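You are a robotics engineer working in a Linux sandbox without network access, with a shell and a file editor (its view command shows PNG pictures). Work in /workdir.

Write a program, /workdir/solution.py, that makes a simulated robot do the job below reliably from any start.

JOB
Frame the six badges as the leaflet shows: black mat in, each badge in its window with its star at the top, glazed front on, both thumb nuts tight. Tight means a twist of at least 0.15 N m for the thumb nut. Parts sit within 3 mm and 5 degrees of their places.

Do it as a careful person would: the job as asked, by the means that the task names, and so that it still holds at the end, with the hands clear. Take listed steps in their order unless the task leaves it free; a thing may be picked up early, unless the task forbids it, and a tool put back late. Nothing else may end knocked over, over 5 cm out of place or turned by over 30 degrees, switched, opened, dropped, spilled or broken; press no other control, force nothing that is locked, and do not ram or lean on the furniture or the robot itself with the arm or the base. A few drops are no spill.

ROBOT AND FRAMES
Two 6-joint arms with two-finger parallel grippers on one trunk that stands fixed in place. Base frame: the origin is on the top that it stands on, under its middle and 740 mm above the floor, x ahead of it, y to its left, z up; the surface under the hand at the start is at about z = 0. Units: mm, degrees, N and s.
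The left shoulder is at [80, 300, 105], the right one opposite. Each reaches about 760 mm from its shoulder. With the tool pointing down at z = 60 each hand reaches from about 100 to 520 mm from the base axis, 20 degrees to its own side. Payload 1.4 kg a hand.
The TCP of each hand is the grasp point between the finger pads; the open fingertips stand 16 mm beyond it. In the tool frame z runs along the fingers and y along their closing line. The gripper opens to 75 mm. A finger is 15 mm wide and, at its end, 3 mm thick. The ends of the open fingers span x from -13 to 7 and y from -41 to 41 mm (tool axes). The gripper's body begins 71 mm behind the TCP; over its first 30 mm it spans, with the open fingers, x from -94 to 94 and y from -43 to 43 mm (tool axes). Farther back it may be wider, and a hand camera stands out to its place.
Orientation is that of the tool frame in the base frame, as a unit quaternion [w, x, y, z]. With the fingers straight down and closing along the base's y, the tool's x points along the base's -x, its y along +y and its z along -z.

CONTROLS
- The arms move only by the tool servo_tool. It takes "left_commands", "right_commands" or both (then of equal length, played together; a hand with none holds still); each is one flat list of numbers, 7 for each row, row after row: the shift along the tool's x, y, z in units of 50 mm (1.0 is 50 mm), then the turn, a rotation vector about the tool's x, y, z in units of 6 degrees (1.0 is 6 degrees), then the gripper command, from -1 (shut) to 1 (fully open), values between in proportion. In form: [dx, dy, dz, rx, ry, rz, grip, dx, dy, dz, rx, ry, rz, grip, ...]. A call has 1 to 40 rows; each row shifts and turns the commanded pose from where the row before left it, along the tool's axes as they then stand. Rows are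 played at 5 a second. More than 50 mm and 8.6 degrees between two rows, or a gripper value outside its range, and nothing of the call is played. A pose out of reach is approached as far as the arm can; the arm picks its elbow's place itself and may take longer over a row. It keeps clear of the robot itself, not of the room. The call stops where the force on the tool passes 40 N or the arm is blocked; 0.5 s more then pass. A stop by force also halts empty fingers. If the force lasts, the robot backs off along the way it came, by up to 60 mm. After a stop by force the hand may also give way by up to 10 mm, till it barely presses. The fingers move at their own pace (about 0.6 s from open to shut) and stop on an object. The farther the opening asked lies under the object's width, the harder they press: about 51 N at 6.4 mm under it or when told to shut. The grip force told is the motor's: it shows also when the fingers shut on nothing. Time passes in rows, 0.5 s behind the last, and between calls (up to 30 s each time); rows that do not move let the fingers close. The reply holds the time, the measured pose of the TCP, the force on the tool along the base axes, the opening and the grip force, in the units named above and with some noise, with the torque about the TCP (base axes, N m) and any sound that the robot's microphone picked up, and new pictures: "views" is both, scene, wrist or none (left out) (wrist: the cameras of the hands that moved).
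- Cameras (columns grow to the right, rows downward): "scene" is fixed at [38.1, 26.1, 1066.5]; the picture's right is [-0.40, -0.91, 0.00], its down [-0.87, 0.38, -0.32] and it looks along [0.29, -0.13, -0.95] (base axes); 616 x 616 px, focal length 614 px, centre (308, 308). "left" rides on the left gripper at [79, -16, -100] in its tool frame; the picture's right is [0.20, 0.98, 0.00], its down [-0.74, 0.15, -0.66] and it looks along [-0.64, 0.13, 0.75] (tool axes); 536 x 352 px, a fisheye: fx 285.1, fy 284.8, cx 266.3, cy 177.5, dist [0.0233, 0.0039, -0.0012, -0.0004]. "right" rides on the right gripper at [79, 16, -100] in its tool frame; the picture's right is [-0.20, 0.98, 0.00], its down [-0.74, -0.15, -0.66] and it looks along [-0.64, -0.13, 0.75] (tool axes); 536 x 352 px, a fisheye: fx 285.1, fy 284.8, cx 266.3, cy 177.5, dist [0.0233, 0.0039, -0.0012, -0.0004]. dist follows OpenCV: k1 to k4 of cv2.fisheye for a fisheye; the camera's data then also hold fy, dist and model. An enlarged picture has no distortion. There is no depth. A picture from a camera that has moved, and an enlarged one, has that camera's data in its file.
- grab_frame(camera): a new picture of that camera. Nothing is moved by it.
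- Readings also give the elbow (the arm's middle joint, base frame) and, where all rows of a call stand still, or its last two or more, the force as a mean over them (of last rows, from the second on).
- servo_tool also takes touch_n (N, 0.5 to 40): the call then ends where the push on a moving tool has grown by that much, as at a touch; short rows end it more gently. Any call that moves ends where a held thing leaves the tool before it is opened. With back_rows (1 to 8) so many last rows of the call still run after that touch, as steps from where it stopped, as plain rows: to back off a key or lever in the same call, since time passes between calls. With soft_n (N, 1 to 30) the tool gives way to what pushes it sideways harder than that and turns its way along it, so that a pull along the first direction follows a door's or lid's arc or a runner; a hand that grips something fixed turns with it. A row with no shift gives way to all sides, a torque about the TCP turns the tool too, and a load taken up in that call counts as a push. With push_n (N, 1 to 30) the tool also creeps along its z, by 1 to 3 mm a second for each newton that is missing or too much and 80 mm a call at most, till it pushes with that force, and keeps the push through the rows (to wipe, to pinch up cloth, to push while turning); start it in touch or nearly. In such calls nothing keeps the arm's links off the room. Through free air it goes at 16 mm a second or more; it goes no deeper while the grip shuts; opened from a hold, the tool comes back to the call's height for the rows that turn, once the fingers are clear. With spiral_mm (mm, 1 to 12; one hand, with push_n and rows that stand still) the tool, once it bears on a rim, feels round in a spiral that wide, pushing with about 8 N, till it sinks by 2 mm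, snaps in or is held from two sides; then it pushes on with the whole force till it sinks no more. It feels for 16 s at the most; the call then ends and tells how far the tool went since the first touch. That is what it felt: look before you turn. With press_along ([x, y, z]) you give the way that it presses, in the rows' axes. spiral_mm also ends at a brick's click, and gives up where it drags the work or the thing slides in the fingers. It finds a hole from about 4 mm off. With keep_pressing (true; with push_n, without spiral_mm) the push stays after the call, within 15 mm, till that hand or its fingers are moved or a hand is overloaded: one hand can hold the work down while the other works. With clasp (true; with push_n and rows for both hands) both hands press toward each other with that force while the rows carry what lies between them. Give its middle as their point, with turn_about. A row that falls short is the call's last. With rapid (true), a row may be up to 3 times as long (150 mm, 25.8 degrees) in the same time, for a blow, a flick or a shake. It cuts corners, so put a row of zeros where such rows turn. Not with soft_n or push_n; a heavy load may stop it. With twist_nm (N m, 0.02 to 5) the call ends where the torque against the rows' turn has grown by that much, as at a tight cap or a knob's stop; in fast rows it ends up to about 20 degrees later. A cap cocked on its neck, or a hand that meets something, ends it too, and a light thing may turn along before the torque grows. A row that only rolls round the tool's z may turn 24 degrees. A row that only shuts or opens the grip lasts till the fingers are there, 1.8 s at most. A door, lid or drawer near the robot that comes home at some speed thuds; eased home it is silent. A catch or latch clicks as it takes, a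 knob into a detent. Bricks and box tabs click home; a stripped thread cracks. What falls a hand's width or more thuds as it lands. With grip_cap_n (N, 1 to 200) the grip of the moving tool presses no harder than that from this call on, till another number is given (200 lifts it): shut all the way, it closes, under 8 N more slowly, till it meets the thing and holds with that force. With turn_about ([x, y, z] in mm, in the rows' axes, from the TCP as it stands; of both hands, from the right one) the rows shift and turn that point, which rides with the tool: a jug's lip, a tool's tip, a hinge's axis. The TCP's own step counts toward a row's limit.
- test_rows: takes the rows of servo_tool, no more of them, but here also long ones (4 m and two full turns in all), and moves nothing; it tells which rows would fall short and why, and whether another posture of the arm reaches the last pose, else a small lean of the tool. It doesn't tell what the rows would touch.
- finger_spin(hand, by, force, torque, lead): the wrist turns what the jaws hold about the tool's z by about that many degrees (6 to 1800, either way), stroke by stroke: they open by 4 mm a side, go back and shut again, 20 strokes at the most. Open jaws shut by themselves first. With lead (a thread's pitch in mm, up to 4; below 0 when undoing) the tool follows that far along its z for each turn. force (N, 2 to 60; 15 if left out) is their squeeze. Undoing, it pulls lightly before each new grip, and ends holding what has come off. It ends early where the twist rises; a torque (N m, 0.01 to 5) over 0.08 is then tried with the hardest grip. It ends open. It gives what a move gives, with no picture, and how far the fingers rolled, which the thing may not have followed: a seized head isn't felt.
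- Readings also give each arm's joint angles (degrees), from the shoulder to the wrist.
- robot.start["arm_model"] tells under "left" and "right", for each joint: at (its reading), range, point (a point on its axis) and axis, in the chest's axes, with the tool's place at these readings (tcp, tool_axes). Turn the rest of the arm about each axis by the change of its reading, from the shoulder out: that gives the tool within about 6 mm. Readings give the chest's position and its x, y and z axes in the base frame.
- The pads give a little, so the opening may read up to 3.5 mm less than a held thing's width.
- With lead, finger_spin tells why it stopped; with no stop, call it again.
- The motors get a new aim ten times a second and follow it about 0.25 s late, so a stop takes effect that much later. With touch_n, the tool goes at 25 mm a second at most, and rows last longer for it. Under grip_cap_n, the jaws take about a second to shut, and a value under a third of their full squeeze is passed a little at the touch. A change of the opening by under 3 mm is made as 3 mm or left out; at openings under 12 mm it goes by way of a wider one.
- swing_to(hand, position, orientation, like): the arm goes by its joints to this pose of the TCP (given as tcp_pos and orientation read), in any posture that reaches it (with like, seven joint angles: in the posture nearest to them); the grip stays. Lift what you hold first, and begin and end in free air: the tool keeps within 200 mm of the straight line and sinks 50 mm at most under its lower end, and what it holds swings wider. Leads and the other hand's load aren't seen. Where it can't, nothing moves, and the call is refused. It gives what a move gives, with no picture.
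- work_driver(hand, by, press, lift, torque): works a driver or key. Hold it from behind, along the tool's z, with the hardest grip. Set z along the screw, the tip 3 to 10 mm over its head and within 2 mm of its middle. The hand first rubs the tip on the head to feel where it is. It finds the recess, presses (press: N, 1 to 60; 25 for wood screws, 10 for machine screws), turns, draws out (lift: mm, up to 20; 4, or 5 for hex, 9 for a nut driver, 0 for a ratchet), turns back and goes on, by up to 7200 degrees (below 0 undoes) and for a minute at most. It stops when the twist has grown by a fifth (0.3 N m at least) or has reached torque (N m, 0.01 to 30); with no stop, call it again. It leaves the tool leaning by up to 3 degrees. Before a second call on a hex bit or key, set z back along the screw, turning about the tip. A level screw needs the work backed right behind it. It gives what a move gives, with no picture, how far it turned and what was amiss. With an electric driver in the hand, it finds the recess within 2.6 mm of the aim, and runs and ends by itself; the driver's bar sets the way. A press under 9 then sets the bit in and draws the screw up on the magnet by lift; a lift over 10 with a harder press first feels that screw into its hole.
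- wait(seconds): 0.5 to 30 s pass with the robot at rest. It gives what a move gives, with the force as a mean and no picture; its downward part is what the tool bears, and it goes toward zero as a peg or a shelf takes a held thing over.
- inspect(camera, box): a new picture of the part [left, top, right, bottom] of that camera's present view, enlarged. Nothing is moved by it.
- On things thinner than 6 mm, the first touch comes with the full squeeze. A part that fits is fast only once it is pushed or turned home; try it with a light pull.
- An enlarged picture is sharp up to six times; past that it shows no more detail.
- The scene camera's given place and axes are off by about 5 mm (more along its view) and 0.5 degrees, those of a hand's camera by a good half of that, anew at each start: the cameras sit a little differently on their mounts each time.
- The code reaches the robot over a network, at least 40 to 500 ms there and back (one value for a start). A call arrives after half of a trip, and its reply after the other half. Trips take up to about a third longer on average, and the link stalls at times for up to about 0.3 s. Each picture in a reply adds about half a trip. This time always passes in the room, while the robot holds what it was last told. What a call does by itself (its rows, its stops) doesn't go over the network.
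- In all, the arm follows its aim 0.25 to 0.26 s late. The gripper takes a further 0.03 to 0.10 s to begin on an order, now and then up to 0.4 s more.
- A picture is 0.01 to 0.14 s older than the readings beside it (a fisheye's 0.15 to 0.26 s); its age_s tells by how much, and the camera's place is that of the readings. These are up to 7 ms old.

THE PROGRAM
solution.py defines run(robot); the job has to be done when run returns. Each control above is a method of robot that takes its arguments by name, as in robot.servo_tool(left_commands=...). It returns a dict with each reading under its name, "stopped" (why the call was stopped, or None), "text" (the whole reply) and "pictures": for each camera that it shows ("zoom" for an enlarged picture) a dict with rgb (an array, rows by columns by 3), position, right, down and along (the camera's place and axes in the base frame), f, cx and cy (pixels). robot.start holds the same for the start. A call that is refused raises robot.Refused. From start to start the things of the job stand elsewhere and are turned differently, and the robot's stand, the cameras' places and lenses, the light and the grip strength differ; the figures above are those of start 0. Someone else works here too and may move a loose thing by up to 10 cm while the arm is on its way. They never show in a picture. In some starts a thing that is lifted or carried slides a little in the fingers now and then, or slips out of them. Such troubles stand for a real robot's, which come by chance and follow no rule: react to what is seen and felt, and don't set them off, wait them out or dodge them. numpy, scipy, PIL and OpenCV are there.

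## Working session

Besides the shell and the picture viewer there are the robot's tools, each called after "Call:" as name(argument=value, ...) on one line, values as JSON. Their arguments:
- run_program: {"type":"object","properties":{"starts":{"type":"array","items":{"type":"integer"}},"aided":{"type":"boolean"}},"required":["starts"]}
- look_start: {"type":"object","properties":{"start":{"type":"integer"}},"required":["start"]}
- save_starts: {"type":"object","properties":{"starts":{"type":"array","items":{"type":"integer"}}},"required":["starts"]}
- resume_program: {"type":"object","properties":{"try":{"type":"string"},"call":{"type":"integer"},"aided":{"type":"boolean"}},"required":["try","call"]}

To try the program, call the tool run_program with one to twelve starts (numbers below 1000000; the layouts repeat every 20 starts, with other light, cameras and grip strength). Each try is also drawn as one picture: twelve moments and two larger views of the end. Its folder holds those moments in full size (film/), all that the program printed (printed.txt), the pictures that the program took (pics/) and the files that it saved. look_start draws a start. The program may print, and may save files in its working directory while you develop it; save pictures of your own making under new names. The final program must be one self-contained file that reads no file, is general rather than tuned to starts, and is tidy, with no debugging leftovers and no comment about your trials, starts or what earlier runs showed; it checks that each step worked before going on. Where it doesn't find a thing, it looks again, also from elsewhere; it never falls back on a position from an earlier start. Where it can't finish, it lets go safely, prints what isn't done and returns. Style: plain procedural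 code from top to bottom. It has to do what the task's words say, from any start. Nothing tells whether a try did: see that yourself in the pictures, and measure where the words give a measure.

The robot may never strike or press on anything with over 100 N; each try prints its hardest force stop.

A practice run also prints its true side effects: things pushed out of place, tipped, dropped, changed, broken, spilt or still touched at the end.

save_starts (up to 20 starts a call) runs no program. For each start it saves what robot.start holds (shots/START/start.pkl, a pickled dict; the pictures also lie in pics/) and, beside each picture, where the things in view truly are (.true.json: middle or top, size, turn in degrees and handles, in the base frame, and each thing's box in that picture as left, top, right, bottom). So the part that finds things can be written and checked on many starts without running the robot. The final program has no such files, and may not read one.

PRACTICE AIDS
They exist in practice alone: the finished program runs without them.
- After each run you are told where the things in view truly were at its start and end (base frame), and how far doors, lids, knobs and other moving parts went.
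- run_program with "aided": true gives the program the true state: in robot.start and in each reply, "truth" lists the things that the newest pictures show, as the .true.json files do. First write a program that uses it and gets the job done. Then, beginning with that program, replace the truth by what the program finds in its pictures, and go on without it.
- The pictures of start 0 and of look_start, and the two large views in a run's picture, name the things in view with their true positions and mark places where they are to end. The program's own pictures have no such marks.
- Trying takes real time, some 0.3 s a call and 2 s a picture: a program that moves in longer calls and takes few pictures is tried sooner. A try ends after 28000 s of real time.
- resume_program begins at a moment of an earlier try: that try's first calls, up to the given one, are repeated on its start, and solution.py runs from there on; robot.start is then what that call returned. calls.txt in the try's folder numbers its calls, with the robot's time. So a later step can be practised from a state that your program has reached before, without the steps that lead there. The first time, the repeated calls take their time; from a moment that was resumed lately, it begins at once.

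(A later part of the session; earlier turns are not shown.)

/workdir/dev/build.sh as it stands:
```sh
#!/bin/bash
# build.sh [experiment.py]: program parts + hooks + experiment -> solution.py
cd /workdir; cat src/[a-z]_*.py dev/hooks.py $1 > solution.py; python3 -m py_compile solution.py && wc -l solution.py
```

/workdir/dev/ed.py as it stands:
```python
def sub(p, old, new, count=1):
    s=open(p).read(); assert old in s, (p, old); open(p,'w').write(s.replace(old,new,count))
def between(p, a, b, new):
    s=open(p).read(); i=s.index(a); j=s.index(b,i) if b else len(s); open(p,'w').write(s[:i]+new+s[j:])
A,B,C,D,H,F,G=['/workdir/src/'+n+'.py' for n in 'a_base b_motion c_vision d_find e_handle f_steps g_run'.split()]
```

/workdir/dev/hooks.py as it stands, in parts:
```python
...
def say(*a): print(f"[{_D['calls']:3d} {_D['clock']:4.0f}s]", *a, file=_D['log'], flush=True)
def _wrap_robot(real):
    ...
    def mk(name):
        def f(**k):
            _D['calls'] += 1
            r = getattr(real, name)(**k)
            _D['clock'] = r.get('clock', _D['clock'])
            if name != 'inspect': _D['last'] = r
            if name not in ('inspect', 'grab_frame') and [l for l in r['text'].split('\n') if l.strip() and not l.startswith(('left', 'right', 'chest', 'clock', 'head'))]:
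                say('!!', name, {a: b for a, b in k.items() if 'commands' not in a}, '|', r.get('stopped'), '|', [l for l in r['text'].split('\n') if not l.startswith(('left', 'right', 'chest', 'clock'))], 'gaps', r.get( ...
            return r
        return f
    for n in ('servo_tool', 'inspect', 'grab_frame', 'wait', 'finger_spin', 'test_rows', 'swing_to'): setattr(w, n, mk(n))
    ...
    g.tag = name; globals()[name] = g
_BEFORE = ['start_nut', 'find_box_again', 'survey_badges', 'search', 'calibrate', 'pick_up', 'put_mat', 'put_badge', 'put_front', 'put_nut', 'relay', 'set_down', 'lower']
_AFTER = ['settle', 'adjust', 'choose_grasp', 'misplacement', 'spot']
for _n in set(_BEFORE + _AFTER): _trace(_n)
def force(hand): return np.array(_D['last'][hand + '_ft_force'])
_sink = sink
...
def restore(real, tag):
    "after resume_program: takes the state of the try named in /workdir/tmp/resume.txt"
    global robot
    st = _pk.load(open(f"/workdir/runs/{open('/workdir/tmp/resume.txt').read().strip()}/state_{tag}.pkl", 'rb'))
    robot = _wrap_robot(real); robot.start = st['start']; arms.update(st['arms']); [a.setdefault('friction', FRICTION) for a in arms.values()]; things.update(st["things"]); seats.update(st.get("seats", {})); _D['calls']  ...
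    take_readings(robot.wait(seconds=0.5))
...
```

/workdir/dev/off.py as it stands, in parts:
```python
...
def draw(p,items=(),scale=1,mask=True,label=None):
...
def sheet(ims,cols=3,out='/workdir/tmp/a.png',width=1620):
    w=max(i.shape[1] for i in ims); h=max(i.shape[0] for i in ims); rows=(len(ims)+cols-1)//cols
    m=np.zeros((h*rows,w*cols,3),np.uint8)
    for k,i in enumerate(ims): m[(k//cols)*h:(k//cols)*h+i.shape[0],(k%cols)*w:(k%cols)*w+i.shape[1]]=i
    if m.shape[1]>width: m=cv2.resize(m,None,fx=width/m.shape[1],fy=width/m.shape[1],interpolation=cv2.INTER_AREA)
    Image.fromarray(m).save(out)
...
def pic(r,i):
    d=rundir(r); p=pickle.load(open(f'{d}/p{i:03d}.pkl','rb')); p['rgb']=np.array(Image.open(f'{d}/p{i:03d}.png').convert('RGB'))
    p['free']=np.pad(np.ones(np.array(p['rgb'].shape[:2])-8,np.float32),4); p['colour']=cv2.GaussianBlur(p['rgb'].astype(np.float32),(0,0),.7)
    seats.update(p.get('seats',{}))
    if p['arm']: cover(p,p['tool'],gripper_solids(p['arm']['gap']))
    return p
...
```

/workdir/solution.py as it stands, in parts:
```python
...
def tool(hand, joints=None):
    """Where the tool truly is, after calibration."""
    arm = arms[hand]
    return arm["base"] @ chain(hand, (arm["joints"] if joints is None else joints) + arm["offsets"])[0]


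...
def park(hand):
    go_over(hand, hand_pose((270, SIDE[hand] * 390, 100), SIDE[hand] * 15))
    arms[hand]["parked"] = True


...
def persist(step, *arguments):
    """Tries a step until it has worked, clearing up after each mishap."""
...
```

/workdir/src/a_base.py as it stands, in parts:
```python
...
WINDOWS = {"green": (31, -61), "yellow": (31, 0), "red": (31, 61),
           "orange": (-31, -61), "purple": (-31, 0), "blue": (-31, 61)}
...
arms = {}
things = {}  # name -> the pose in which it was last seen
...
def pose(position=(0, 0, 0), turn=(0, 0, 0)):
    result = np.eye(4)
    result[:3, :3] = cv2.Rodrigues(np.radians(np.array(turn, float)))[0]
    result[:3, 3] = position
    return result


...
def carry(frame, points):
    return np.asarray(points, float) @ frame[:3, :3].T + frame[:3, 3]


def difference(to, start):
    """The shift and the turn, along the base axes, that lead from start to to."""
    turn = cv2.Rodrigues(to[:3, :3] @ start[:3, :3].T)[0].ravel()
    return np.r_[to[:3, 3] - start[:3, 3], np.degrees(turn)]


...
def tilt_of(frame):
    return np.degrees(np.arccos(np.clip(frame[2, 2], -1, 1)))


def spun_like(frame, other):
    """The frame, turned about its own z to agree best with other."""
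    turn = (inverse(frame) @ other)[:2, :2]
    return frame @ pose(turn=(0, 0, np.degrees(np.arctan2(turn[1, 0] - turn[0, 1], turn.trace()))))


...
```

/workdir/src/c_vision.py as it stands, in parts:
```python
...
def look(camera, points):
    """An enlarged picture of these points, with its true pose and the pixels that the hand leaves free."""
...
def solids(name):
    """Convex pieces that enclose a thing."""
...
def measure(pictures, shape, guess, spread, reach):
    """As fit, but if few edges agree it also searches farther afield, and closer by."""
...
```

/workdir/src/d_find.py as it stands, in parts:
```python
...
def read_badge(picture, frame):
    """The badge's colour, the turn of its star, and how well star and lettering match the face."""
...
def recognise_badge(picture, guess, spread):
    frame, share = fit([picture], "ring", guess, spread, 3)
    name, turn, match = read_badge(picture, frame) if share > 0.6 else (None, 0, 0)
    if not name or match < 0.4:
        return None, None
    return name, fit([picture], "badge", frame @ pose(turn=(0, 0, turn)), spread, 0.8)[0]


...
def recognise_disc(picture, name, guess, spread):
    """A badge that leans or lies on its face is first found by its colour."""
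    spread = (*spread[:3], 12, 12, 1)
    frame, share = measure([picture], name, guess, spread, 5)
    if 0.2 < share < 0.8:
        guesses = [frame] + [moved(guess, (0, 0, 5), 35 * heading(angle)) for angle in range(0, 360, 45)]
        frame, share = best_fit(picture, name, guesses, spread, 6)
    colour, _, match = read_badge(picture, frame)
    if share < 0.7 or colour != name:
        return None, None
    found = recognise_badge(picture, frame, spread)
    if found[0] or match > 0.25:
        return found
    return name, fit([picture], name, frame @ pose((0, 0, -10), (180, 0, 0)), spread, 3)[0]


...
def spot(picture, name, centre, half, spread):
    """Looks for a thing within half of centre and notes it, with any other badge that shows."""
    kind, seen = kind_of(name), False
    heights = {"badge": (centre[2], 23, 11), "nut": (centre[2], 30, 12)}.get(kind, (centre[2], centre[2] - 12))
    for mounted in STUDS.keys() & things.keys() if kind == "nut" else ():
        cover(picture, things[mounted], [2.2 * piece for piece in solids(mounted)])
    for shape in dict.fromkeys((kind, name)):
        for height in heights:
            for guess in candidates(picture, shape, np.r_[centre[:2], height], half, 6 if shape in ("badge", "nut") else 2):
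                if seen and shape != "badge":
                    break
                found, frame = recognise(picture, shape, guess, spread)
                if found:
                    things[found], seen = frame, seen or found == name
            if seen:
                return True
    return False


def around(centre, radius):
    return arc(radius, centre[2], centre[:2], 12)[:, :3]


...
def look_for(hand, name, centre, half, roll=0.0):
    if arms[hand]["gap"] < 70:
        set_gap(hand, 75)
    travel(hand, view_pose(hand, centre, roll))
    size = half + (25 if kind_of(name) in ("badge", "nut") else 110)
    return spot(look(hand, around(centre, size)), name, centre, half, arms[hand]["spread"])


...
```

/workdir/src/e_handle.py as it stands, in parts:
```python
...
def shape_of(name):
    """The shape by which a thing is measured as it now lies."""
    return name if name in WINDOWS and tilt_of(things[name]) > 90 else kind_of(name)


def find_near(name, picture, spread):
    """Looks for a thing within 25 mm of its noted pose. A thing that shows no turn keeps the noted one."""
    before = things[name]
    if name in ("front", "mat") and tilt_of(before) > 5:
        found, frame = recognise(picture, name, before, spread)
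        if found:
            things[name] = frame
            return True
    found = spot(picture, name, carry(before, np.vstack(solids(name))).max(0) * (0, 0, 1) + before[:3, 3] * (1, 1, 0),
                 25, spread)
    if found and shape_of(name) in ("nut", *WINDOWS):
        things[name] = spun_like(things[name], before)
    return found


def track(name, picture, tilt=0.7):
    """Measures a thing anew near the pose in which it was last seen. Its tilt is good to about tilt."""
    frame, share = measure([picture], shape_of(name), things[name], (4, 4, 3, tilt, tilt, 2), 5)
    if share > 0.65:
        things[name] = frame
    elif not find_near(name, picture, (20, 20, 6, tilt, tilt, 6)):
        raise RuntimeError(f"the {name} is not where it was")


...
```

View /workdir/tmp/a.png

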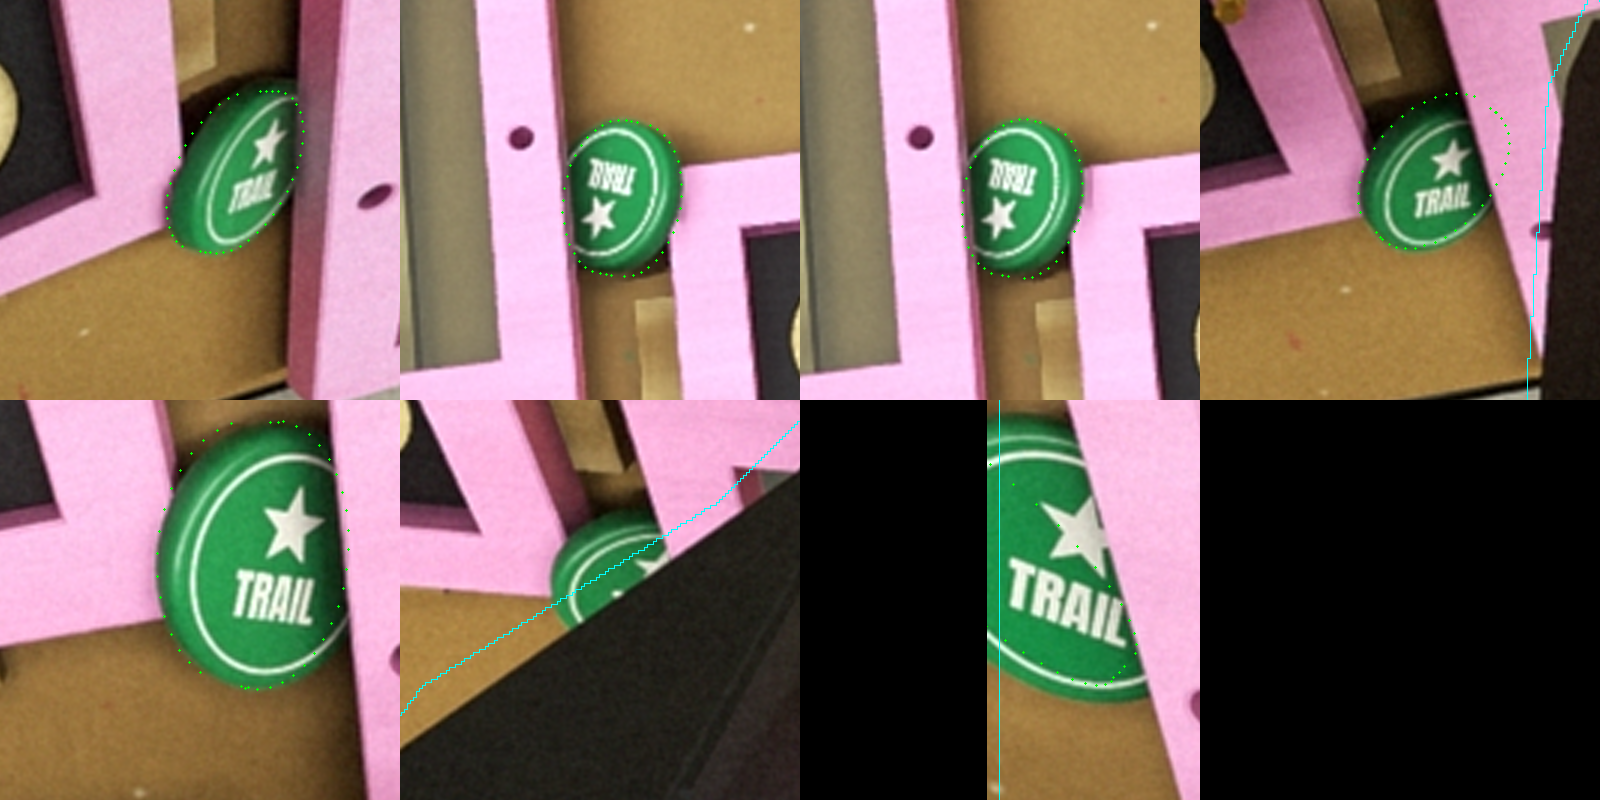

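```bash
cd /workdir/dev; python3 - <<'E'
from ed import *
sub(D,'''    colour, _, match = read_badge(picture, frame)
    if share < 0.7 or colour != name:
        return None, None
    found = recognise_badge(picture, frame, spread)
    if found[0] or match > 0.25:
        return found
''','''    colour, _, match = read_badge(picture, frame)
    if share < 0.5 or colour != name:
        return None, None
    found = recognise_badge(picture, frame, spread)
    if found[0] or match > 0.25 or share < 0.7:
        return found
''')
E
sed -n 559,720p ../runs/028_start73/log.txt | grep -vE ' gap |> lower' | cut -c1-180 | head -110
```

```text
[467  973s] TRUTH thumb nut [301.0, 164.0, 52.0] yaw -30.0 tilt 45
[467  973s] > find_box_again True
[470  978s]   fit [127] front [285.86  58.86  41.96   0.03   0.31   2.  ] d [ 0.39 -0.17  2.1   0.03  0.31 -0.  ] q 0.97
[470  978s]   spot 127 front True [285.86  58.86  41.96   0.03   0.31   2.  ]
[473  989s]   fit [128] front [289.55  59.77  40.02   0.55  -0.09   2.72] d [ 3.7   0.91 -1.94  0.53 -0.4   0.73] q 0.95
[474  989s] > start_nut left nut
[474  989s]   choose_grasp nut [284.54 164.51  55.03   0.55  -0.09   2.72] True -> left [  -0.    0.    7.    0. -180.   90.]
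[474  989s] > pick_up left nut [  -0.    0.    7.    0. -180.   90.]
[477  996s]   fit [130] nut [256.8  215.82  23.27  -0.07  -0.48  -0.17] d [ 1.46 -0.79  0.29 -0.07 -0.48 -0.17] q 0.99
[477  996s]   spot 130 nut True [256.8  215.82  23.27  -0.07  -0.48  -0.17]
[479 1002s]   settle left [ 256.75  215.83   44.38 -157.9    86.06  151.41] 1.0 2 -> [ 0.62  1.21 -0.63  0.13 -0.19 -0.05]
[480 1002s]   fit [131] nut [255.48 217.04  23.12  -0.01  -0.49  61.37] d [-1.32  1.23 -0.16  0.06 -0.01 -0.04] q 0.97
[482 1007s]   settle left [ 255.42  217.05   44.22 -157.79   86.14  151.37] 1.0 2 -> [-1.86  0.42 -2.52  0.19  0.38  0.02]
[483 1007s]   fit [132] nut [255.64 217.03  23.11   0.07  -0.45  61.21] d [ 0.16 -0.02 -0.01  0.08  0.04 -0.16] q 0.96
[484 1010s]   settle left [ 255.58  217.02   44.21 -157.5    86.57  151.2 ] 1.0 2 -> [ 0.83 -0.47  0.76 -0.13 -0.43 -0.15]
[485 1010s]   fit [133] nut [255.58 217.2   23.05   0.08  -0.5   61.11] d [-0.06  0.17 -0.06  0.01 -0.06 -0.1 ] q 0.93
[486 1012s]   sink left 43.5->30.0 err [-0.45 -0.3   0.84 -0.   -0.   -0.  ] F [1.  0.8 2.2]
[488 1016s]   sink left 29.6->44.0 err [ 1.52 -0.11  0.6  -0.18 -0.31 -0.  ] F [ 0.4  1.7 -3.5]
[491 1026s]   settle left [ 284.45  163.3    89.61  -14.7  -179.32  -94.69] 2.0 3 12 -> [ 0.33  0.28  1.31 -0.25 -0.29 -0.13]
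[492 1026s]   fit [134] front [287.53  58.26  39.33   0.62   0.04   2.21] d [-2.02 -1.51 -0.69  0.06  0.13 -0.51] q 0.94
[493 1026s]   fit [135] nut [284.2  164.02  78.54   0.58   0.87 175.19] d [ 0.03 -0.23 -3.18  0.87  0.42 -0.02] q 0.88
[493 1026s]   fit [135] nut [284.22 163.81  78.93  -0.25   0.46 175.21] d [ 0.05 -0.44 -2.79  0.04  0.01 -0.  ] q 0.83
[493 1026s]   fit [135] nut [284.2  163.99  78.66  -0.13   0.52 175.21] d [ 0.03 -0.26 -3.06  0.16  0.07 -0.  ] q 0.83
[493 1026s]   fit [135] stud [282.29 162.89  48.46   0.62   0.04   2.21] d [-1.2  -0.21 -0.   -0.    0.    0.  ] q 0.36
[493 1026s] XX start_nut the stud for the left nut does not show
[493 1026s] == checkpoint mishap8 real 1571
[494 1029s] > set_down left [255.58 217.2   23.05   0.08  -0.5   61.11]
[496 1037s]   settle left [ 254.81  217.69   44.41 -157.74   86.18  151.35] 2.0 3 12 -> [-0.57 -1.07 -0.75  0.27  0.2   1.2 ]
[497 1038s]   sink left 45.2->33.4 err [ 0.18 -0.29  0.37 -0.   -0.    0.  ] F [0.9 0.6 1.7]
[498 1040s]   sink left 33.8->31.3 err [ 0.19 -0.17  1.52  0.09 -0.14  0.  ] F [-0.4  0.6  5.7]
[500 1043s]   sink left 31.8->53.8 err [ 0.18 -0.08  0.39  0.17 -0.27  0.11] F [ 0.   1.7 -2.1]
[500 1043s] > find_box_again True
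[503 1047s]   fit [136] front [286.34  58.43  41.83  -0.03   0.2    2.22] d [-0.19  1.16  2.5  -0.03  0.2   0.22] q 0.97
[503 1047s]   spot 136 front True [286.34  58.43  41.83  -0.03   0.2    2.22]
[506 1058s]   fit [137] front [289.62  59.78  39.91   0.56   0.     2.71] d [ 3.29  1.36 -1.92  0.59 -0.2   0.49] q 0.95
[507 1058s] > start_nut left nut
[507 1058s]   choose_grasp nut [284.66 164.52  54.94   0.56   0.     2.71] True -> left [  -0.    0.    7.    0. -180.   90.]
[507 1058s] > pick_up left nut [  -0.    0.    7.    0. -180.   90.]
[510 1064s]   fit [139] nut [258.99 216.97  23.1   -0.22  -0.6   -0.29] d [ 2.74 -1.19 -0.52 -0.22 -0.6  -0.29] q 0.97
[510 1064s]   spot 139 nut True [258.99 216.97  23.1   -0.22  -0.6   -0.29]
[512 1070s]   settle left [ 258.92  216.99   44.23 -155.65   90.19  149.91] 1.0 2 -> [-0.25  0.47  0.27 -0.   -0.22  0.12]
[513 1070s]   fit [140] nut [257.37 217.4   22.98  -0.    -0.46  59.95] d [-1.62  0.44 -0.12  0.22  0.14  0.04] q 0.93
[515 1076s]   settle left [ 257.31  217.4    44.12 -155.6    90.03  149.95] 1.0 2 -> [-1.31 -0.2  -0.26 -0.09  0.11 -0.1 ]
[516 1076s]   fit [141] nut [257.46 217.35  22.97   0.14  -0.44  60.18] d [ 0.09 -0.05 -0.01  0.14  0.03  0.23] q 0.95
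[517 1078s]   settle left [ 257.41  217.33   44.11 -155.87   89.35  150.18] 1.0 2 -> [ 0.24  0.69 -0.26  0.16  0.11  0.02]
[518 1078s]   fit [142] nut [257.42 217.38  23.12   0.09  -0.47  59.97] d [-0.05  0.03  0.15 -0.04 -0.03 -0.21] q 0.95
[519 1081s]   sink left 44.4->30.1 err [-1.52  0.49  0.09  0.16  0.2   0.  ] F [0.7 1.3 3. ]
[521 1085s]   sink left 29.6->44.1 err [ 2.15 -0.41  1.72 -0.19 -0.31  0.11] F [-0.5  0.7 -2.6]
[522 1086s] !! servo_tool {} | stopped in row 4 (left hand): the held thing left the tool; the commanded pose is now the measured one | ['stopped in row 4 (left hand): the held thi
[522 1086s] XX start_nut a move was stopped: stopped in row 4 (left hand): the held thing left the tool; the commanded pose is now the measured one
[522 1086s] == checkpoint mishap9 real 1663
[524 1089s] > find_box_again True
[527 1093s]   fit [143] front [285.62  59.03  41.87   0.16   0.29   2.33] d [0.   0.25 1.96 0.16 0.29 0.33] q 0.97
[527 1093s]   spot 143 front True [285.62  59.03  41.87   0.16   0.29   2.33]
[530 1103s]   fit [144] front [289.77  59.86  39.76   0.56  -0.07   2.69] d [ 4.14  0.83 -2.1   0.39 -0.37  0.37] q 0.97
[531 1103s] > start_nut left nut
[531 1103s]   choose_grasp nut [284.81 164.61  54.77   0.56  -0.07   2.69] True -> left [  -0.    0.    7.    0. -180.   90.]
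[531 1103s] > pick_up left nut [  -0.    0.    7.    0. -180.   90.]
[534 1110s]   fit [146] nut [261.53 212.82  22.91  -0.22  -0.5   -0.11] d [ 1.6  -1.27 -0.21 -0.22 -0.5  -0.11] q 0.99
[534 1110s]   spot 146 nut True [261.53 212.82  22.91  -0.22  -0.5   -0.11]
[536 1116s]   settle left [ 261.47  212.85   44.03 -155.43   90.65  149.75] 1.0 2 -> [-0.19  0.31  0.27 -0.17  0.17 -0.19]
[537 1116s]   fit [147] nut [260.63 214.28  22.7   -0.05  -0.43  59.55] d [-0.9   1.46 -0.22  0.17  0.06 -0.2 ] q 0.94
[538 1119s]   settle left [ 260.58  214.28   43.81 -155.02   91.13  149.55] 1.0 2 -> [-0.47  0.7  -1.23  0.22  0.18  0.09]
[539 1119s]   fit [148] nut [260.6  214.18  22.93   0.02  -0.41  59.38] d [-0.03 -0.1   0.23  0.06  0.02 -0.17] q 0.92
[540 1122s]   sink left 45.0->29.9 err [-1.96  0.05  2.34  0.16  0.2  -0.14] F [0.  0.6 4.4]
[542 1125s]   sink left 31.2->43.9 err [ 1.53 -0.24 -1.97 -0.16 -0.2  -0.  ] F [ 0.7  0.1 -3. ]
[545 1136s]   settle left [284.75 163.88  91.03  14.83 179.34 -94.73] 2.0 3 12 -> [ 0.81 -0.02  1.04 -0.08 -0.05  0.14]
[546 1136s]   fit [149] front [287.68  58.34  38.51   0.93  -0.14   2.05] d [-2.09 -1.53 -1.25  0.38 -0.06 -0.64] q 0.94
[547 1136s]   fit [150] nut [284.08 164.81  80.93  -1.65   1.36 175.18] d [ 0.08  0.18 -0.81 -1.19  1.17 -0.  ] q 0.91
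[547 1136s]   fit [150] nut [284.   165.01  80.58  -0.63   0.23 175.19] d [-0.    0.37 -1.16 -0.17  0.04  0.  ] q 0.91
[547 1136s]   fit [150] stud [282.72 162.33  48.21   0.93  -0.14   2.05] d [-1.17 -0.79 -0.   -0.    0.    0.  ] q 0.57
[547 1136s] XX start_nut the stud for the left nut does not show
[547 1136s] == checkpoint mishap10 real 1750
[548 1138s] > set_down left [260.6  214.18  22.93   0.02  -0.41  59.38]
[549 1144s] !! servo_tool {} | stopped in row 23 (left hand): the held thing left the tool; the commanded pose is now the measured one | ['stopped in row 23 (left hand): the held t
[549 1144s] XX set_down a move was stopped: stopped in row 23 (left hand): the held thing left the tool; the commanded pose is now the measured one
[549 1144s] == checkpoint mishap11 real 1760
[551 1146s] > find_box_again True
[554 1151s]   fit [151] front [286.67  59.78  42.19   0.23   0.05   2.29] d [-0.01 -0.56  3.68  0.23  0.05  0.29] q 0.98
[554 1151s]   spot 151 front True [286.67  59.78  42.19   0.23   0.05   2.29]
[557 1161s]   fit [152] front [288.94  58.97  40.47   0.33   0.16   2.59] d [ 2.27 -0.8  -1.72  0.1   0.11  0.31] q 0.96
[558 1161s] > start_nut left nut
[558 1161s]   choose_grasp nut [284.23 163.78  55.09   0.33   0.16   2.59] True -> left [ -0.     0.     7.   155.88 -90.   150.  ]
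[558 1161s] > pick_up left nut [ -0.     0.     7.   155.88 -90.   150.  ]
[561 1166s]   fit [154] nut [256.86 214.4   22.99   1.01  -0.37  -0.  ] d [ 2.01  2.19  0.06  1.01 -0.37 -0.  ] q 0.93
[561 1166s]   spot 154 nut True [256.86 214.4   22.99   1.01  -0.37  -0.  ]
[562 1170s]   settle left [ 256.81  214.28   44.21 -153.8   -92.19 -149.06] 1.0 2 -> [ 0.12  0.94  0.28  0.16  0.39 -0.22]
[563 1170s]   fit [155] nut [255.37 212.92  22.21   0.95  -0.33  60.92] d [-1.49 -1.48 -0.78 -0.06  0.04 -0.02] q 0.79
[563 1170s]   fit [155] nut [255.37 212.92  22.22   0.9   -0.34  60.81] d [-1.49 -1.49 -0.77 -0.11  0.03 -0.13] q 0.79
[565 1175s]   settle left [ 255.33  212.8    43.44 -153.87  -92.15 -149.09] 1.0 2 -> [-0.64 -1.1  -1.28  0.42  0.17  0.01]
[566 1175s]   fit [156] nut [255.21 212.8   22.16   0.89  -0.28  60.96] d [-0.16 -0.12 -0.05 -0.06  0.05  0.04] q 0.86
[568 1180s]   settle left [ 255.18  212.69   43.38 -153.83  -92.28 -149.04] 1.0 2 -> [ 0.3  -0.58 -0.44  0.14  0.15 -0.21]
[569 1180s]   fit [157] nut [255.62 213.04  22.56   0.86  -0.34  60.97] d [ 0.4   0.24  0.4  -0.03 -0.05  0.01] q 0.81
[569 1180s]   fit [157] nut [255.6  213.03  22.59   0.87  -0.32  61.7 ] d [ 0.38  0.23  0.43 -0.02 -0.05  0.74] q 0.78
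[570 1183s]   sink left 43.8->29.6 err [-1.31 -0.94 -1.46  0.07  0.14  0.  ] F [ 0.9 -0.1  2.6]
[572 1187s]   sink left 27.2->43.6 err [ 1.03 -0.3   1.86 -0.04 -0.25 -0.  ] F [ 0.7  0.2 -2.7]
[573 1190s] !! servo_tool {} | stopped in row 6 (left hand): the held thing left the tool; the commanded pose is now the measured one | ['stopped in row 6 (left hand): the held thi
[573 1190s] XX start_nut a move was stopped: stopped in row 6 (left hand): the held thing left the tool; the commanded pose is now the measured one
[573 1190s] == checkpoint mishap12 real 1820
[575 1192s] > find_box_again True
[578 1198s]   fit [158] front [286.29  58.51  41.83  -0.01   0.24   2.05] d [ 1.36  0.53  1.36 -0.01  0.24  0.05] q 0.98
[578 1198s]   spot 158 front True [286.29  58.51  41.83  -0.01   0.24   2.05]
[581 1209s]   fit [159] front [289.56  59.73  39.9    0.55  -0.03   2.57] d [ 3.27  1.23 -1.93  0.56 -0.27  0.52] q 0.97
[582 1209s] > start_nut left nut
[582 1209s]   choose_grasp nut [284.84 164.49  54.91   0.55  -0.03   2.57] True -> left [ -0.     0.     7.   173.87 -46.59 165.  ]
[582 1209s] > pick_up left nut [ -0.     0.     7.   173.87 -46.59 165.  ]
[585 1213s]   fit [161] nut [273.67 193.4   19.57  62.08  65.61  31.36] d [ 0.85  0.93 -2.98 -0.51 -0.14  1.66] q 0.98
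[585 1213s]   spot 161 nut True [273.67 193.4   19.57  62.08  65.61  31.36]
[585 1213s] > set_upright nut
[585 1213s] > pick_up left nut [ 7.06  8.43 -4.4  82.06 98.03 50.07]
```

```bash
cd /workdir/dev; sed -n '/585 1213s\] > set_upright/,$p' ../runs/028_start73/log.txt | grep -vE '> lower' | cut -c1-170 | head -90
```

```text
[585 1213s] > set_upright nut
[585 1213s] > pick_up left nut [ 7.06  8.43 -4.4  82.06 98.03 50.07]
[586 1216s]   gap left 40 -> 39.4 0.0
[588 1220s]   spot 162 nut False 
[588 1220s] > search nut
[589 1226s]   gap left 75 -> 74.5 0.1
[591 1228s]   fit [163] nut [273.34 199.38  18.29  -0.19  -0.18  -0.74] d [ 3.77 -1.12 -1.28 -0.19 -0.18 -0.74] q 0.48
[591 1228s]   fit [163] nut [273.74 196.47  18.38  60.58  71.18  35.37] d [-2.06  1.48  5.07  2.39  1.43  4.66] q 0.82
[591 1228s]   spot 163 nut True [273.74 196.47  18.38  60.58  71.18  35.37]
[591 1228s] > set_upright nut
[591 1228s] > pick_up left nut [ -5.48   9.53  -4.99  75.82  43.61 -60.09]
[592 1232s]   gap left 40 -> 40.1 0.0
[594 1235s]   spot 164 nut False 
[594 1235s] > search nut
[595 1240s]   gap left 75 -> 75.1 0.1
[597 1243s]   fit [165] nut [273.75 199.05  18.28  -0.11  -0.08  -0.78] d [ 3.41 -1.02 -0.1  -0.11 -0.08 -0.78] q 0.50
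[597 1243s]   fit [165] nut [274.28 196.2   17.83  60.92  70.82  35.13] d [-1.92  1.52  4.53  2.35  1.18  4.48] q 0.77
[597 1243s]   fit [165] nut [272.39 199.22  22.2   -0.16  -0.06  -0.89] d [ 6.25 -1.55 -7.8  -0.16 -0.06 -0.89] q 0.45
[597 1243s]   fit [165] nut [274.04 196.23  18.52  61.02  70.39  34.82] d [-0.79  1.39  1.31  2.18  1.05  4.43] q 0.77
[597 1243s]   fit [165] nut [274.15 198.97  17.16  -0.03  -0.18  -0.75] d [ 1.01 -1.1   5.16 -0.03 -0.18 -0.75] q 0.50
[597 1243s]   fit [165] nut [274.35 196.19  17.62  60.94  70.92  35.23] d [-2.26  1.58  5.45  2.41  1.24  4.51] q 0.77
[597 1243s]   spot 165 nut False 
[599 1252s]   fit [166] nut [338.95  94.69  23.13  -0.07   0.02   0.08] d [  6.87 -12.19   1.13  -0.07   0.02   0.08] q 0.69
[599 1252s]   spot 166 nut True [338.95  94.69  23.13  -0.07   0.02   0.08]
[601 1258s]   fit [167] nut [274.49 194.3   22.31  60.97  65.47  31.85] d [-0.55 -0.47 -0.82 -0.94 -0.99  2.6 ] q 0.97
[601 1258s]   spot 167 nut True [274.49 194.3   22.31  60.97  65.47  31.85]
[601 1258s] > set_upright nut
[601 1258s] > pick_up left nut [  -5.44    9.56   -4.25   63.66 -111.89  119.64]
[602 1263s]   gap left 40 -> 40.1 0.1
[604 1265s]   spot 168 nut False 
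[604 1265s] > search nut
[605 1270s]   gap left 75 -> 75.1 0.1
[607 1272s]   fit [169] nut [273.2  199.32  19.89  -0.03  -0.26   0.12] d [ 4.21 -1.38 -2.42 -0.03 -0.26  0.12] q 0.50
[607 1272s]   fit [169] nut [274.14 196.28  18.57  61.13  70.39  34.82] d [-1.6   1.29  3.67  2.13  1.26  3.38] q 0.94
[607 1272s]   spot 169 nut True [274.14 196.28  18.57  61.13  70.39  34.82]
[607 1272s] > set_upright nut
[607 1272s] > pick_up left nut [ -5.45   9.54  -4.94  76.14  43.5  -60.26]
[608 1276s]   gap left 40 -> 40.1 0.0
[610 1279s]   spot 170 nut False 
[610 1279s] > search nut
[611 1283s]   gap left 75 -> 75.1 0.1
[613 1285s]   fit [171] nut [273.29 199.06  18.84  -0.22  -0.37  -0.7 ] d [ 3.25 -0.83  0.26 -0.22 -0.37 -0.7 ] q 0.47
[613 1285s]   fit [171] nut [272.41 199.24  21.21  -0.31  -0.21  -0.8 ] d [ 6.57 -1.34 -8.79 -0.31 -0.22 -0.8 ] q 0.47
[613 1285s]   fit [171] nut [273.87 196.16  18.68  60.95  69.75  34.5 ] d [-1.    1.32  2.43  1.94  0.87  4.3 ] q 0.80
[613 1285s]   spot 171 nut True [273.87 196.16  18.68  60.95  69.75  34.5 ]
[613 1285s] > set_upright nut
[613 1285s] > pick_up left nut [ -5.45   9.55  -4.83  76.67  43.73 -60.3 ]
[614 1292s]   gap left 40 -> 40.1 0.1
[616 1294s]   spot 172 nut False 
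[616 1294s] > search nut
[617 1299s]   gap left 75 -> 75.1 0.1
[619 1301s]   fit [173] nut [273.22 199.21  18.58  -0.24  -0.28  -0.73] d [ 3.45 -1.25 -0.1  -0.24 -0.29 -0.73] q 0.47
[619 1301s]   fit [173] nut [273.56 196.37  18.94  60.82  70.54  35.02] d [-2.13  1.54  5.33  2.29  1.19  4.48] q 0.81
[619 1301s]   spot 173 nut True [273.56 196.37  18.94  60.82  70.54  35.02]
[619 1301s] > set_upright nut
[619 1301s] > pick_up left nut [ -5.44   9.55  -4.93  76.25  43.48 -60.31]
[620 1305s]   gap left 40 -> 39.4 0.0
[622 1308s]   spot 174 nut False 
[622 1308s] > search nut
[623 1313s]   gap left 75 -> 74.5 0.0
[625 1315s]   fit [175] nut [273.44 199.33  19.16  -0.19  -0.09  -0.66] d [ 3.28 -1.33  0.22 -0.19 -0.09 -0.66] q 0.47
[625 1315s]   fit [175] nut [273.82 196.45  19.3   60.23  70.81  35.27] d [-2.08  1.49  5.13  2.    1.06  4.76] q 0.81
[625 1315s]   spot 175 nut True [273.82 196.45  19.3   60.23  70.81  35.27]
[625 1315s] > set_upright nut
[625 1315s] > pick_up left nut [ -5.47   9.53  -4.89  76.28  43.8  -60.14]
[626 1320s]   gap left 40 -> 39.4 0.0
[628 1322s]   spot 176 nut False 
[628 1322s] > search nut
[629 1326s]   gap left 75 -> 74.5 0.0
[631 1329s]   fit [177] nut [273.31 199.46  18.43  -0.23  -0.36  -0.73] d [ 3.6  -1.29 -0.87 -0.23 -0.36 -0.73] q 0.48
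[631 1329s]   fit [177] nut [273.76 196.58  18.76  60.66  70.41  35.04] d [-2.03  1.5   5.29  2.18  1.07  4.62] q 0.78
[631 1329s]   spot 177 nut True [273.76 196.58  18.76  60.66  70.41  35.04]
[631 1329s] XX start_nut the nut could not be picked up
[631 1329s] STEP left_nut False
[631 1329s] == checkpoint left_nut real 2018
[631 1329s] == checkpoint mishap13 real 2018
```

```bash
cd /workdir/dev; python3 - <<'E'
from ed import *
between(H,'def find_near','def track(','''def find_near(name, picture, spread):
    """Looks for a thing within 25 mm of its noted pose. A thing that shows no turn keeps the noted one."""
    before = things[name]
    if tilt_of(before) > 5:
        frame, share = measure([picture], shape_of(name), before, (8, 8, 6, 3, 3, 3), 6)
        if share > 0.75:
            things[name] = frame
            return True
    top = carry(before, np.vstack(solids(name)))[:, 2].max()
    found = spot(picture, name, np.r_[before[:2, 3], top], 25, spread)
    if found and shape_of(name) in ("nut", *WINDOWS):
        things[name] = spun_like(things[name], before)
    return found


''')
sub(D,'"nut": (centre[2], 30, 12)}','"nut": (centre[2], 30, 12, 52)}')
sub(D,'''    return spot(look(hand, around(centre, size)), name, centre, half, arms[hand]["spread"])
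''','''    picture = look(hand, around(centre, size))
    return any(spot(picture, name, centre, within, arms[hand]["spread"])
               for within in ((35, half) if name == "nut" else (half,)))
''')
E
cat > t36.py <<'E'
from off import *
ims=[]
for r,ids,name in (('028_73',(162,164,168,170,172),'nut'),('028_72',(82,84,86),'front')):
    for i in ids:
        p=pic(r,i); things.clear(); things.update(p['things']); b=things[name]
        ok=find_near(name,p,[20,20,6,1.5,1.5,6]); print(i,ok,difference(things[name],b),measure([p],shape_of(name),b,(8,8,6,3,3,3),6)[1])
        ims.append(draw(p,[(name,b,(255,0,0)),(name,things[name])],label=str(i)))
sheet(ims,4)
E
python3 t36.py
```

```text
162 False [0. 0. 0. 0. 0. 0.] 0.6842105263157895
164 False [0. 0. 0. 0. 0. 0.] 0.6447368421052632
168 False [0. 0. 0. 0. 0. 0.] 0.68
170 False [0. 0. 0. 0. 0. 0.] 0.6973684210526315
172 False [0. 0. 0. 0. 0. 0.] 0.6933333333333334
82 True [ 2.05  1.51  0.78  0.28 -0.37  0.01] 1.0
84 True [ 1.94 -0.2   0.11 -0.16 -0.62  0.02] 0.93
86 True [ 1.91  0.63  0.28  0.29 -0.53  0.18] 1.0
```

View /workdir/tmp/a.png

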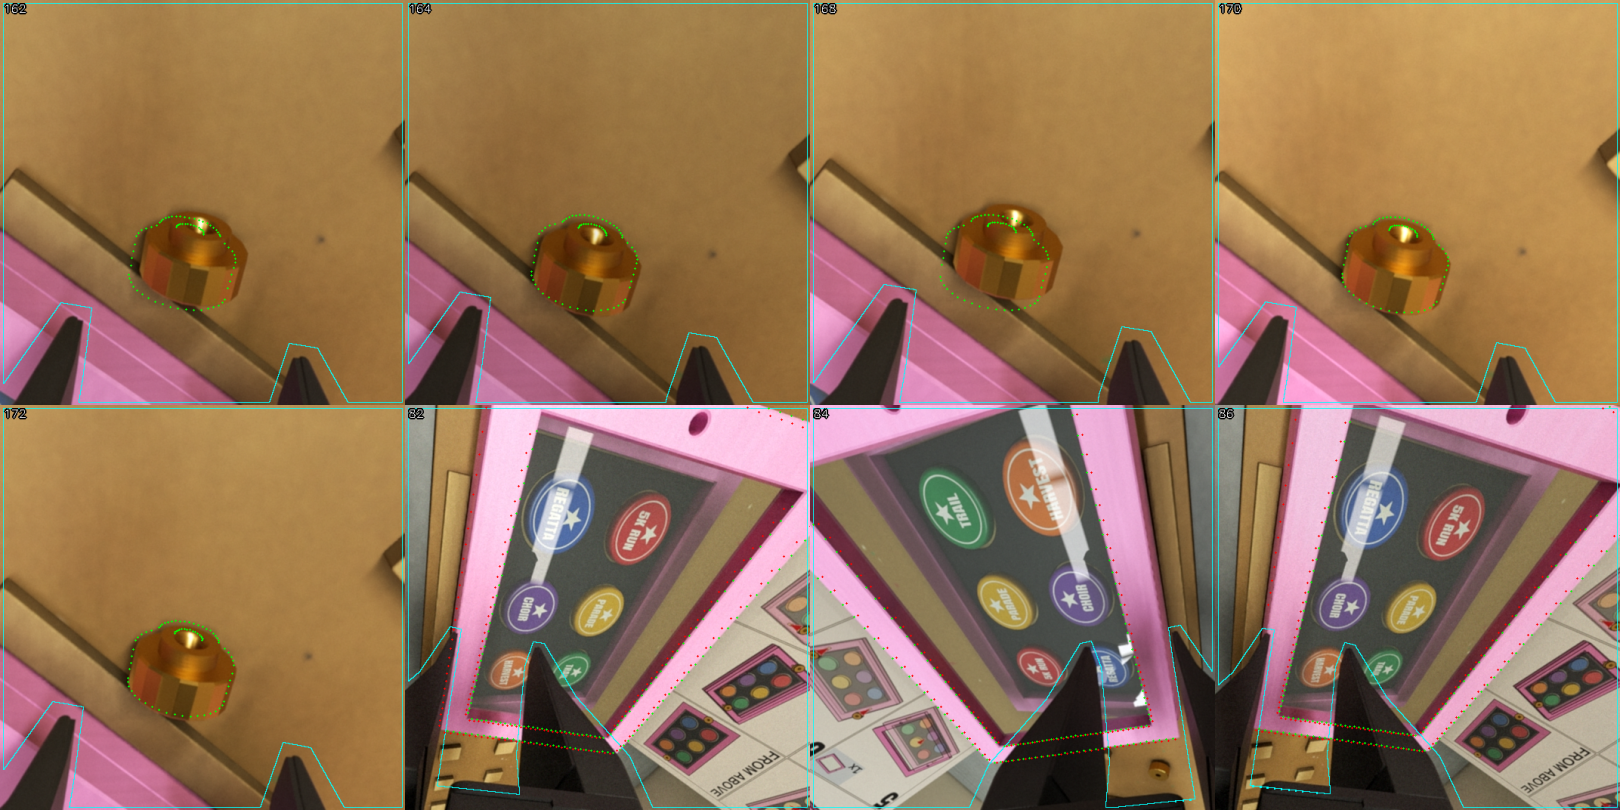

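```bash
cd /workdir/dev; python3 - <<'E'
from ed import *
sub(H,'''(8, 8, 6, 3, 3, 3), 6)
        if share > 0.75:''','''(8, 8, 6, 3, 3, 3), 6)
        if share > (0.6 if name == "nut" else 0.75):''')
p='/workdir/dev/hooks.py'
s=open(p).read()
i=s.index("            if name not in ('inspect', 'grab_frame') and"); j=s.index("            return r\n",i)
s=s[:i]+'''            odd = [l for l in r['text'].split('\\n') if l.strip() and not l.startswith(('left_', 'right_', 'chest', 'clock', 'head')) and 'joints allow' not in l]
            if name not in ('inspect', 'grab_frame') and odd:
                say('!!', name, {a: b for a, b in k.items() if 'commands' not in a}, '|', ' / '.join(odd)[:260], 'gaps', r.get('left_finger_gap'), r.get('right_finger_gap'))
'''+s[j:]
s=s.replace("'relay', 'set_down', 'lower']","'relay', 'set_down', 'lower', 'unwind']")
s=s.replace("def force(hand)",'''_follow = follow
def follow(hand, path, **k):
    r = _follow(hand, path, **k); e = np.linalg.norm(difference(tool(hand, path[-1]), tool(hand))[:3])
    if e > 12: say('  LAG', hand, round(e), path[-1] - arms[hand]['joints'], 'at', arms[hand]['joints'])
    return r
def force(hand)''')
open(p,'w').write(s)
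E
cat > x9.py <<'E'
def run(real):
    restore(real, 'mishap3')
    for k in range(3):
        try: park('right'); say('parked', tool('right')[:3, 3])
        except RuntimeError as e: say('E', e, tool('right')[:3, 3], arms['right']['joints'])
    say(persist(put_badge, 'yellow'))
    print(open('log.txt').read()[-2500:])
E
cd ..; dev/build.sh dev/x9.py; python3 -c "import ast;ast.parse(open('solution.py').read())"; cat tmp/resume.txt
```

```text
1663 solution.py
028_start75
```

Call:
resume_program(try="runs/028_start75", call=173, aided=true)

```text
start 75: the program ran to its end; ended at 406 s after 21 calls; force stops 0; side effects: none; picture: runs/033_start75/film.png
truly, at the start (base frame, mm): window mat middle [459.0, -202.0, 21.0], turned -90.0 degrees; glazed front middle [439.0, 318.0, 27.0], turned -90.0 degrees; red souvenir badge middle [275.0, -202.0, 20.0], turned -55.0 degrees; yellow souvenir badge middle [345.0, -272.0, 20.0], turned -140.0 degrees; green souvenir badge middle [275.0, -132.0, 20.0], turned -70.0 degrees; blue souvenir badge middle [345.0, -132.0, 20.0], turned -115.0 degrees; purple souvenir badge middle [275.0, -272.0, 20.0], turned -30.0 degrees; orange souvenir badge middle [345.0, -202.0, 20.0], turned -130.0 degrees; thumb nut middle [292.0, 275.0, 16.0], turned -90.0 degrees; thumb nut middle [292.0, 355.0, 16.0], turned -90.0 degrees; badge frame work board middle [387.0, 60.0, 10.0], turned -90.0 degrees; shadow box middle [342.0, 60.0, 30.0], turned -90.0 degrees; badge frame leaflet middle [642.0, 60.0, 133.0], turned -90.0 degrees
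truly, at the end (base frame, mm): window mat middle [341.0, 62.0, 17.0], turned -90.0 degrees; glazed front middle [439.0, 318.0, 27.0], turned -90.0 degrees; red souvenir badge middle [275.0, -202.0, 20.0], turned -55.0 degrees; yellow souvenir badge middle [372.0, 62.0, 19.0], turned -90.0 degrees; green souvenir badge middle [372.0, 1.0, 19.0], turned -91.0 degrees; blue souvenir badge middle [345.0, -132.0, 20.0], turned -115.0 degrees; purple souvenir badge middle [275.0, -272.0, 20.0], turned -30.0 degrees; orange souvenir badge middle [345.0, -202.0, 20.0], turned -130.0 degrees; thumb nut middle [292.0, 275.0, 16.0], turned -90.0 degrees; thumb nut middle [292.0, 355.0, 16.0], turned -90.0 degrees; shadow box middle [342.0, 61.0, 30.0], turned -90.0 degrees; badge frame work board middle [387.0, 60.0, 10.0], turned -90.0 degrees; badge frame leaflet middle [642.0, 60.0, 133.0], turned -90.0 degrees
[175  371s] !! servo_tool {} | right hand out of reach, approached as far as the arm can: row 2 (row 2: joint 4 at its end (1 is at the shoulder); short by 18.0 mm and 2.0 degrees) gaps 75.0 48.8
[175  371s]   LAG right 491 [-67.81 -55.45  69.87  -9.09   0.26 -70.66] at [45.48 57.11 34.18 79.46 87.27 61.51]
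[175  371s] > unwind right
[176  372s] E the right hand did not arrive [391.71  80.66 120.57] [45.26 49.14 34.28 80.02 87.41 61.55]
[177  377s] parked [ 263.76 -386.42  113.05]
[178  378s] parked [ 271.03 -388.66  116.16]
[178  378s] > put_badge yellow
[178  378s]   choose_grasp yellow [371.91  64.63  21.46   0.19   0.34  -2.79] False -> left [ -0.     0.    10.3  155.88 -90.   150.  ]
[178  378s] > pick_up left yellow [ -0.     0.    10.3  155.88 -90.   150.  ]
[179  380s]   gap left 57 -> 57.0 0.2
[181  384s]   spot 1 yellow True [367.59  64.05  24.19  -1.74   4.77  -4.19]
[183  390s]   settle left [368.45  64.37  47.09 145.49 -98.72 145.79] 1.0 2 -> [ 1.   -0.6   1.07 -0.06 -0.3   0.24]
[184  390s]   fit [2] badge [368.37  64.16  23.31  -1.7    4.62  -4.1 ] d [ 0.78  0.11 -0.88  0.05 -0.14  0.08] q 1.00
[185  392s]   sink left 46.0->33.6 err [ 0.13 -0.45  1.76 -0.04 -0.11  0.04] F [0.5 0.4 3.1]
[186  394s]   gap left 0 -> 42.6 22.5
[187  396s]   sink left 33.9->47.6 err [ 0.83 -0.67  1.39 -0.14 -0.07  0.  ] F [ 0.1  0.2 -2.4]
[188  398s]   settle left [ 370.82   65.3    49.04 -150.76   98.08  146.95] 2.0 3 22 -> [ 0.21 -0.17  1.5   0.38 -0.41 -0.18]
[189  398s]   fit [3] badge [371.41  64.81  36.87  -0.26   0.71  -2.52] d [-0.21  0.09 -0.08 -0.07 -0.04  0.1 ] q 1.00
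[189  398s]   fit [3] window [373.17  65.62  16.18   0.21   0.33  -2.79] d [ 1.26  1.   -0.27  0.02 -0.01 -0.  ] q 1.00
[190  401s]   settle left [ 372.3    66.2    39.85 -150.56   98.3   146.86] 0.7 6 22 -> [ 0.16  0.11 -0.79  0.12  0.11  0.18]
[191  403s]   sink left 40.6->32.4 err [-0.28  0.08  0.55  0.14  0.07  0.  ] F [ 0.7 -0.1  3. ]
[192  404s]   gap left 49 -> 48.6 0.1
[193  406s]   sink left 33.1->55.1 err [-0.22 -0.95  1.39 -0.11 -0.32 -0.11] F [ 0.3  1.6 -2.8]
[194  406s]   fit [4] badge [370.8   67.44  23.81   0.32   0.01  -2.91] d [-2.37  1.82  2.63  0.12 -0.33 -0.12] q 1.00
[194  406s]   misplacement yellow -> [-2.47  1.71  2.61  0.14 -0.32 -0.12]
[194  406s] True
```

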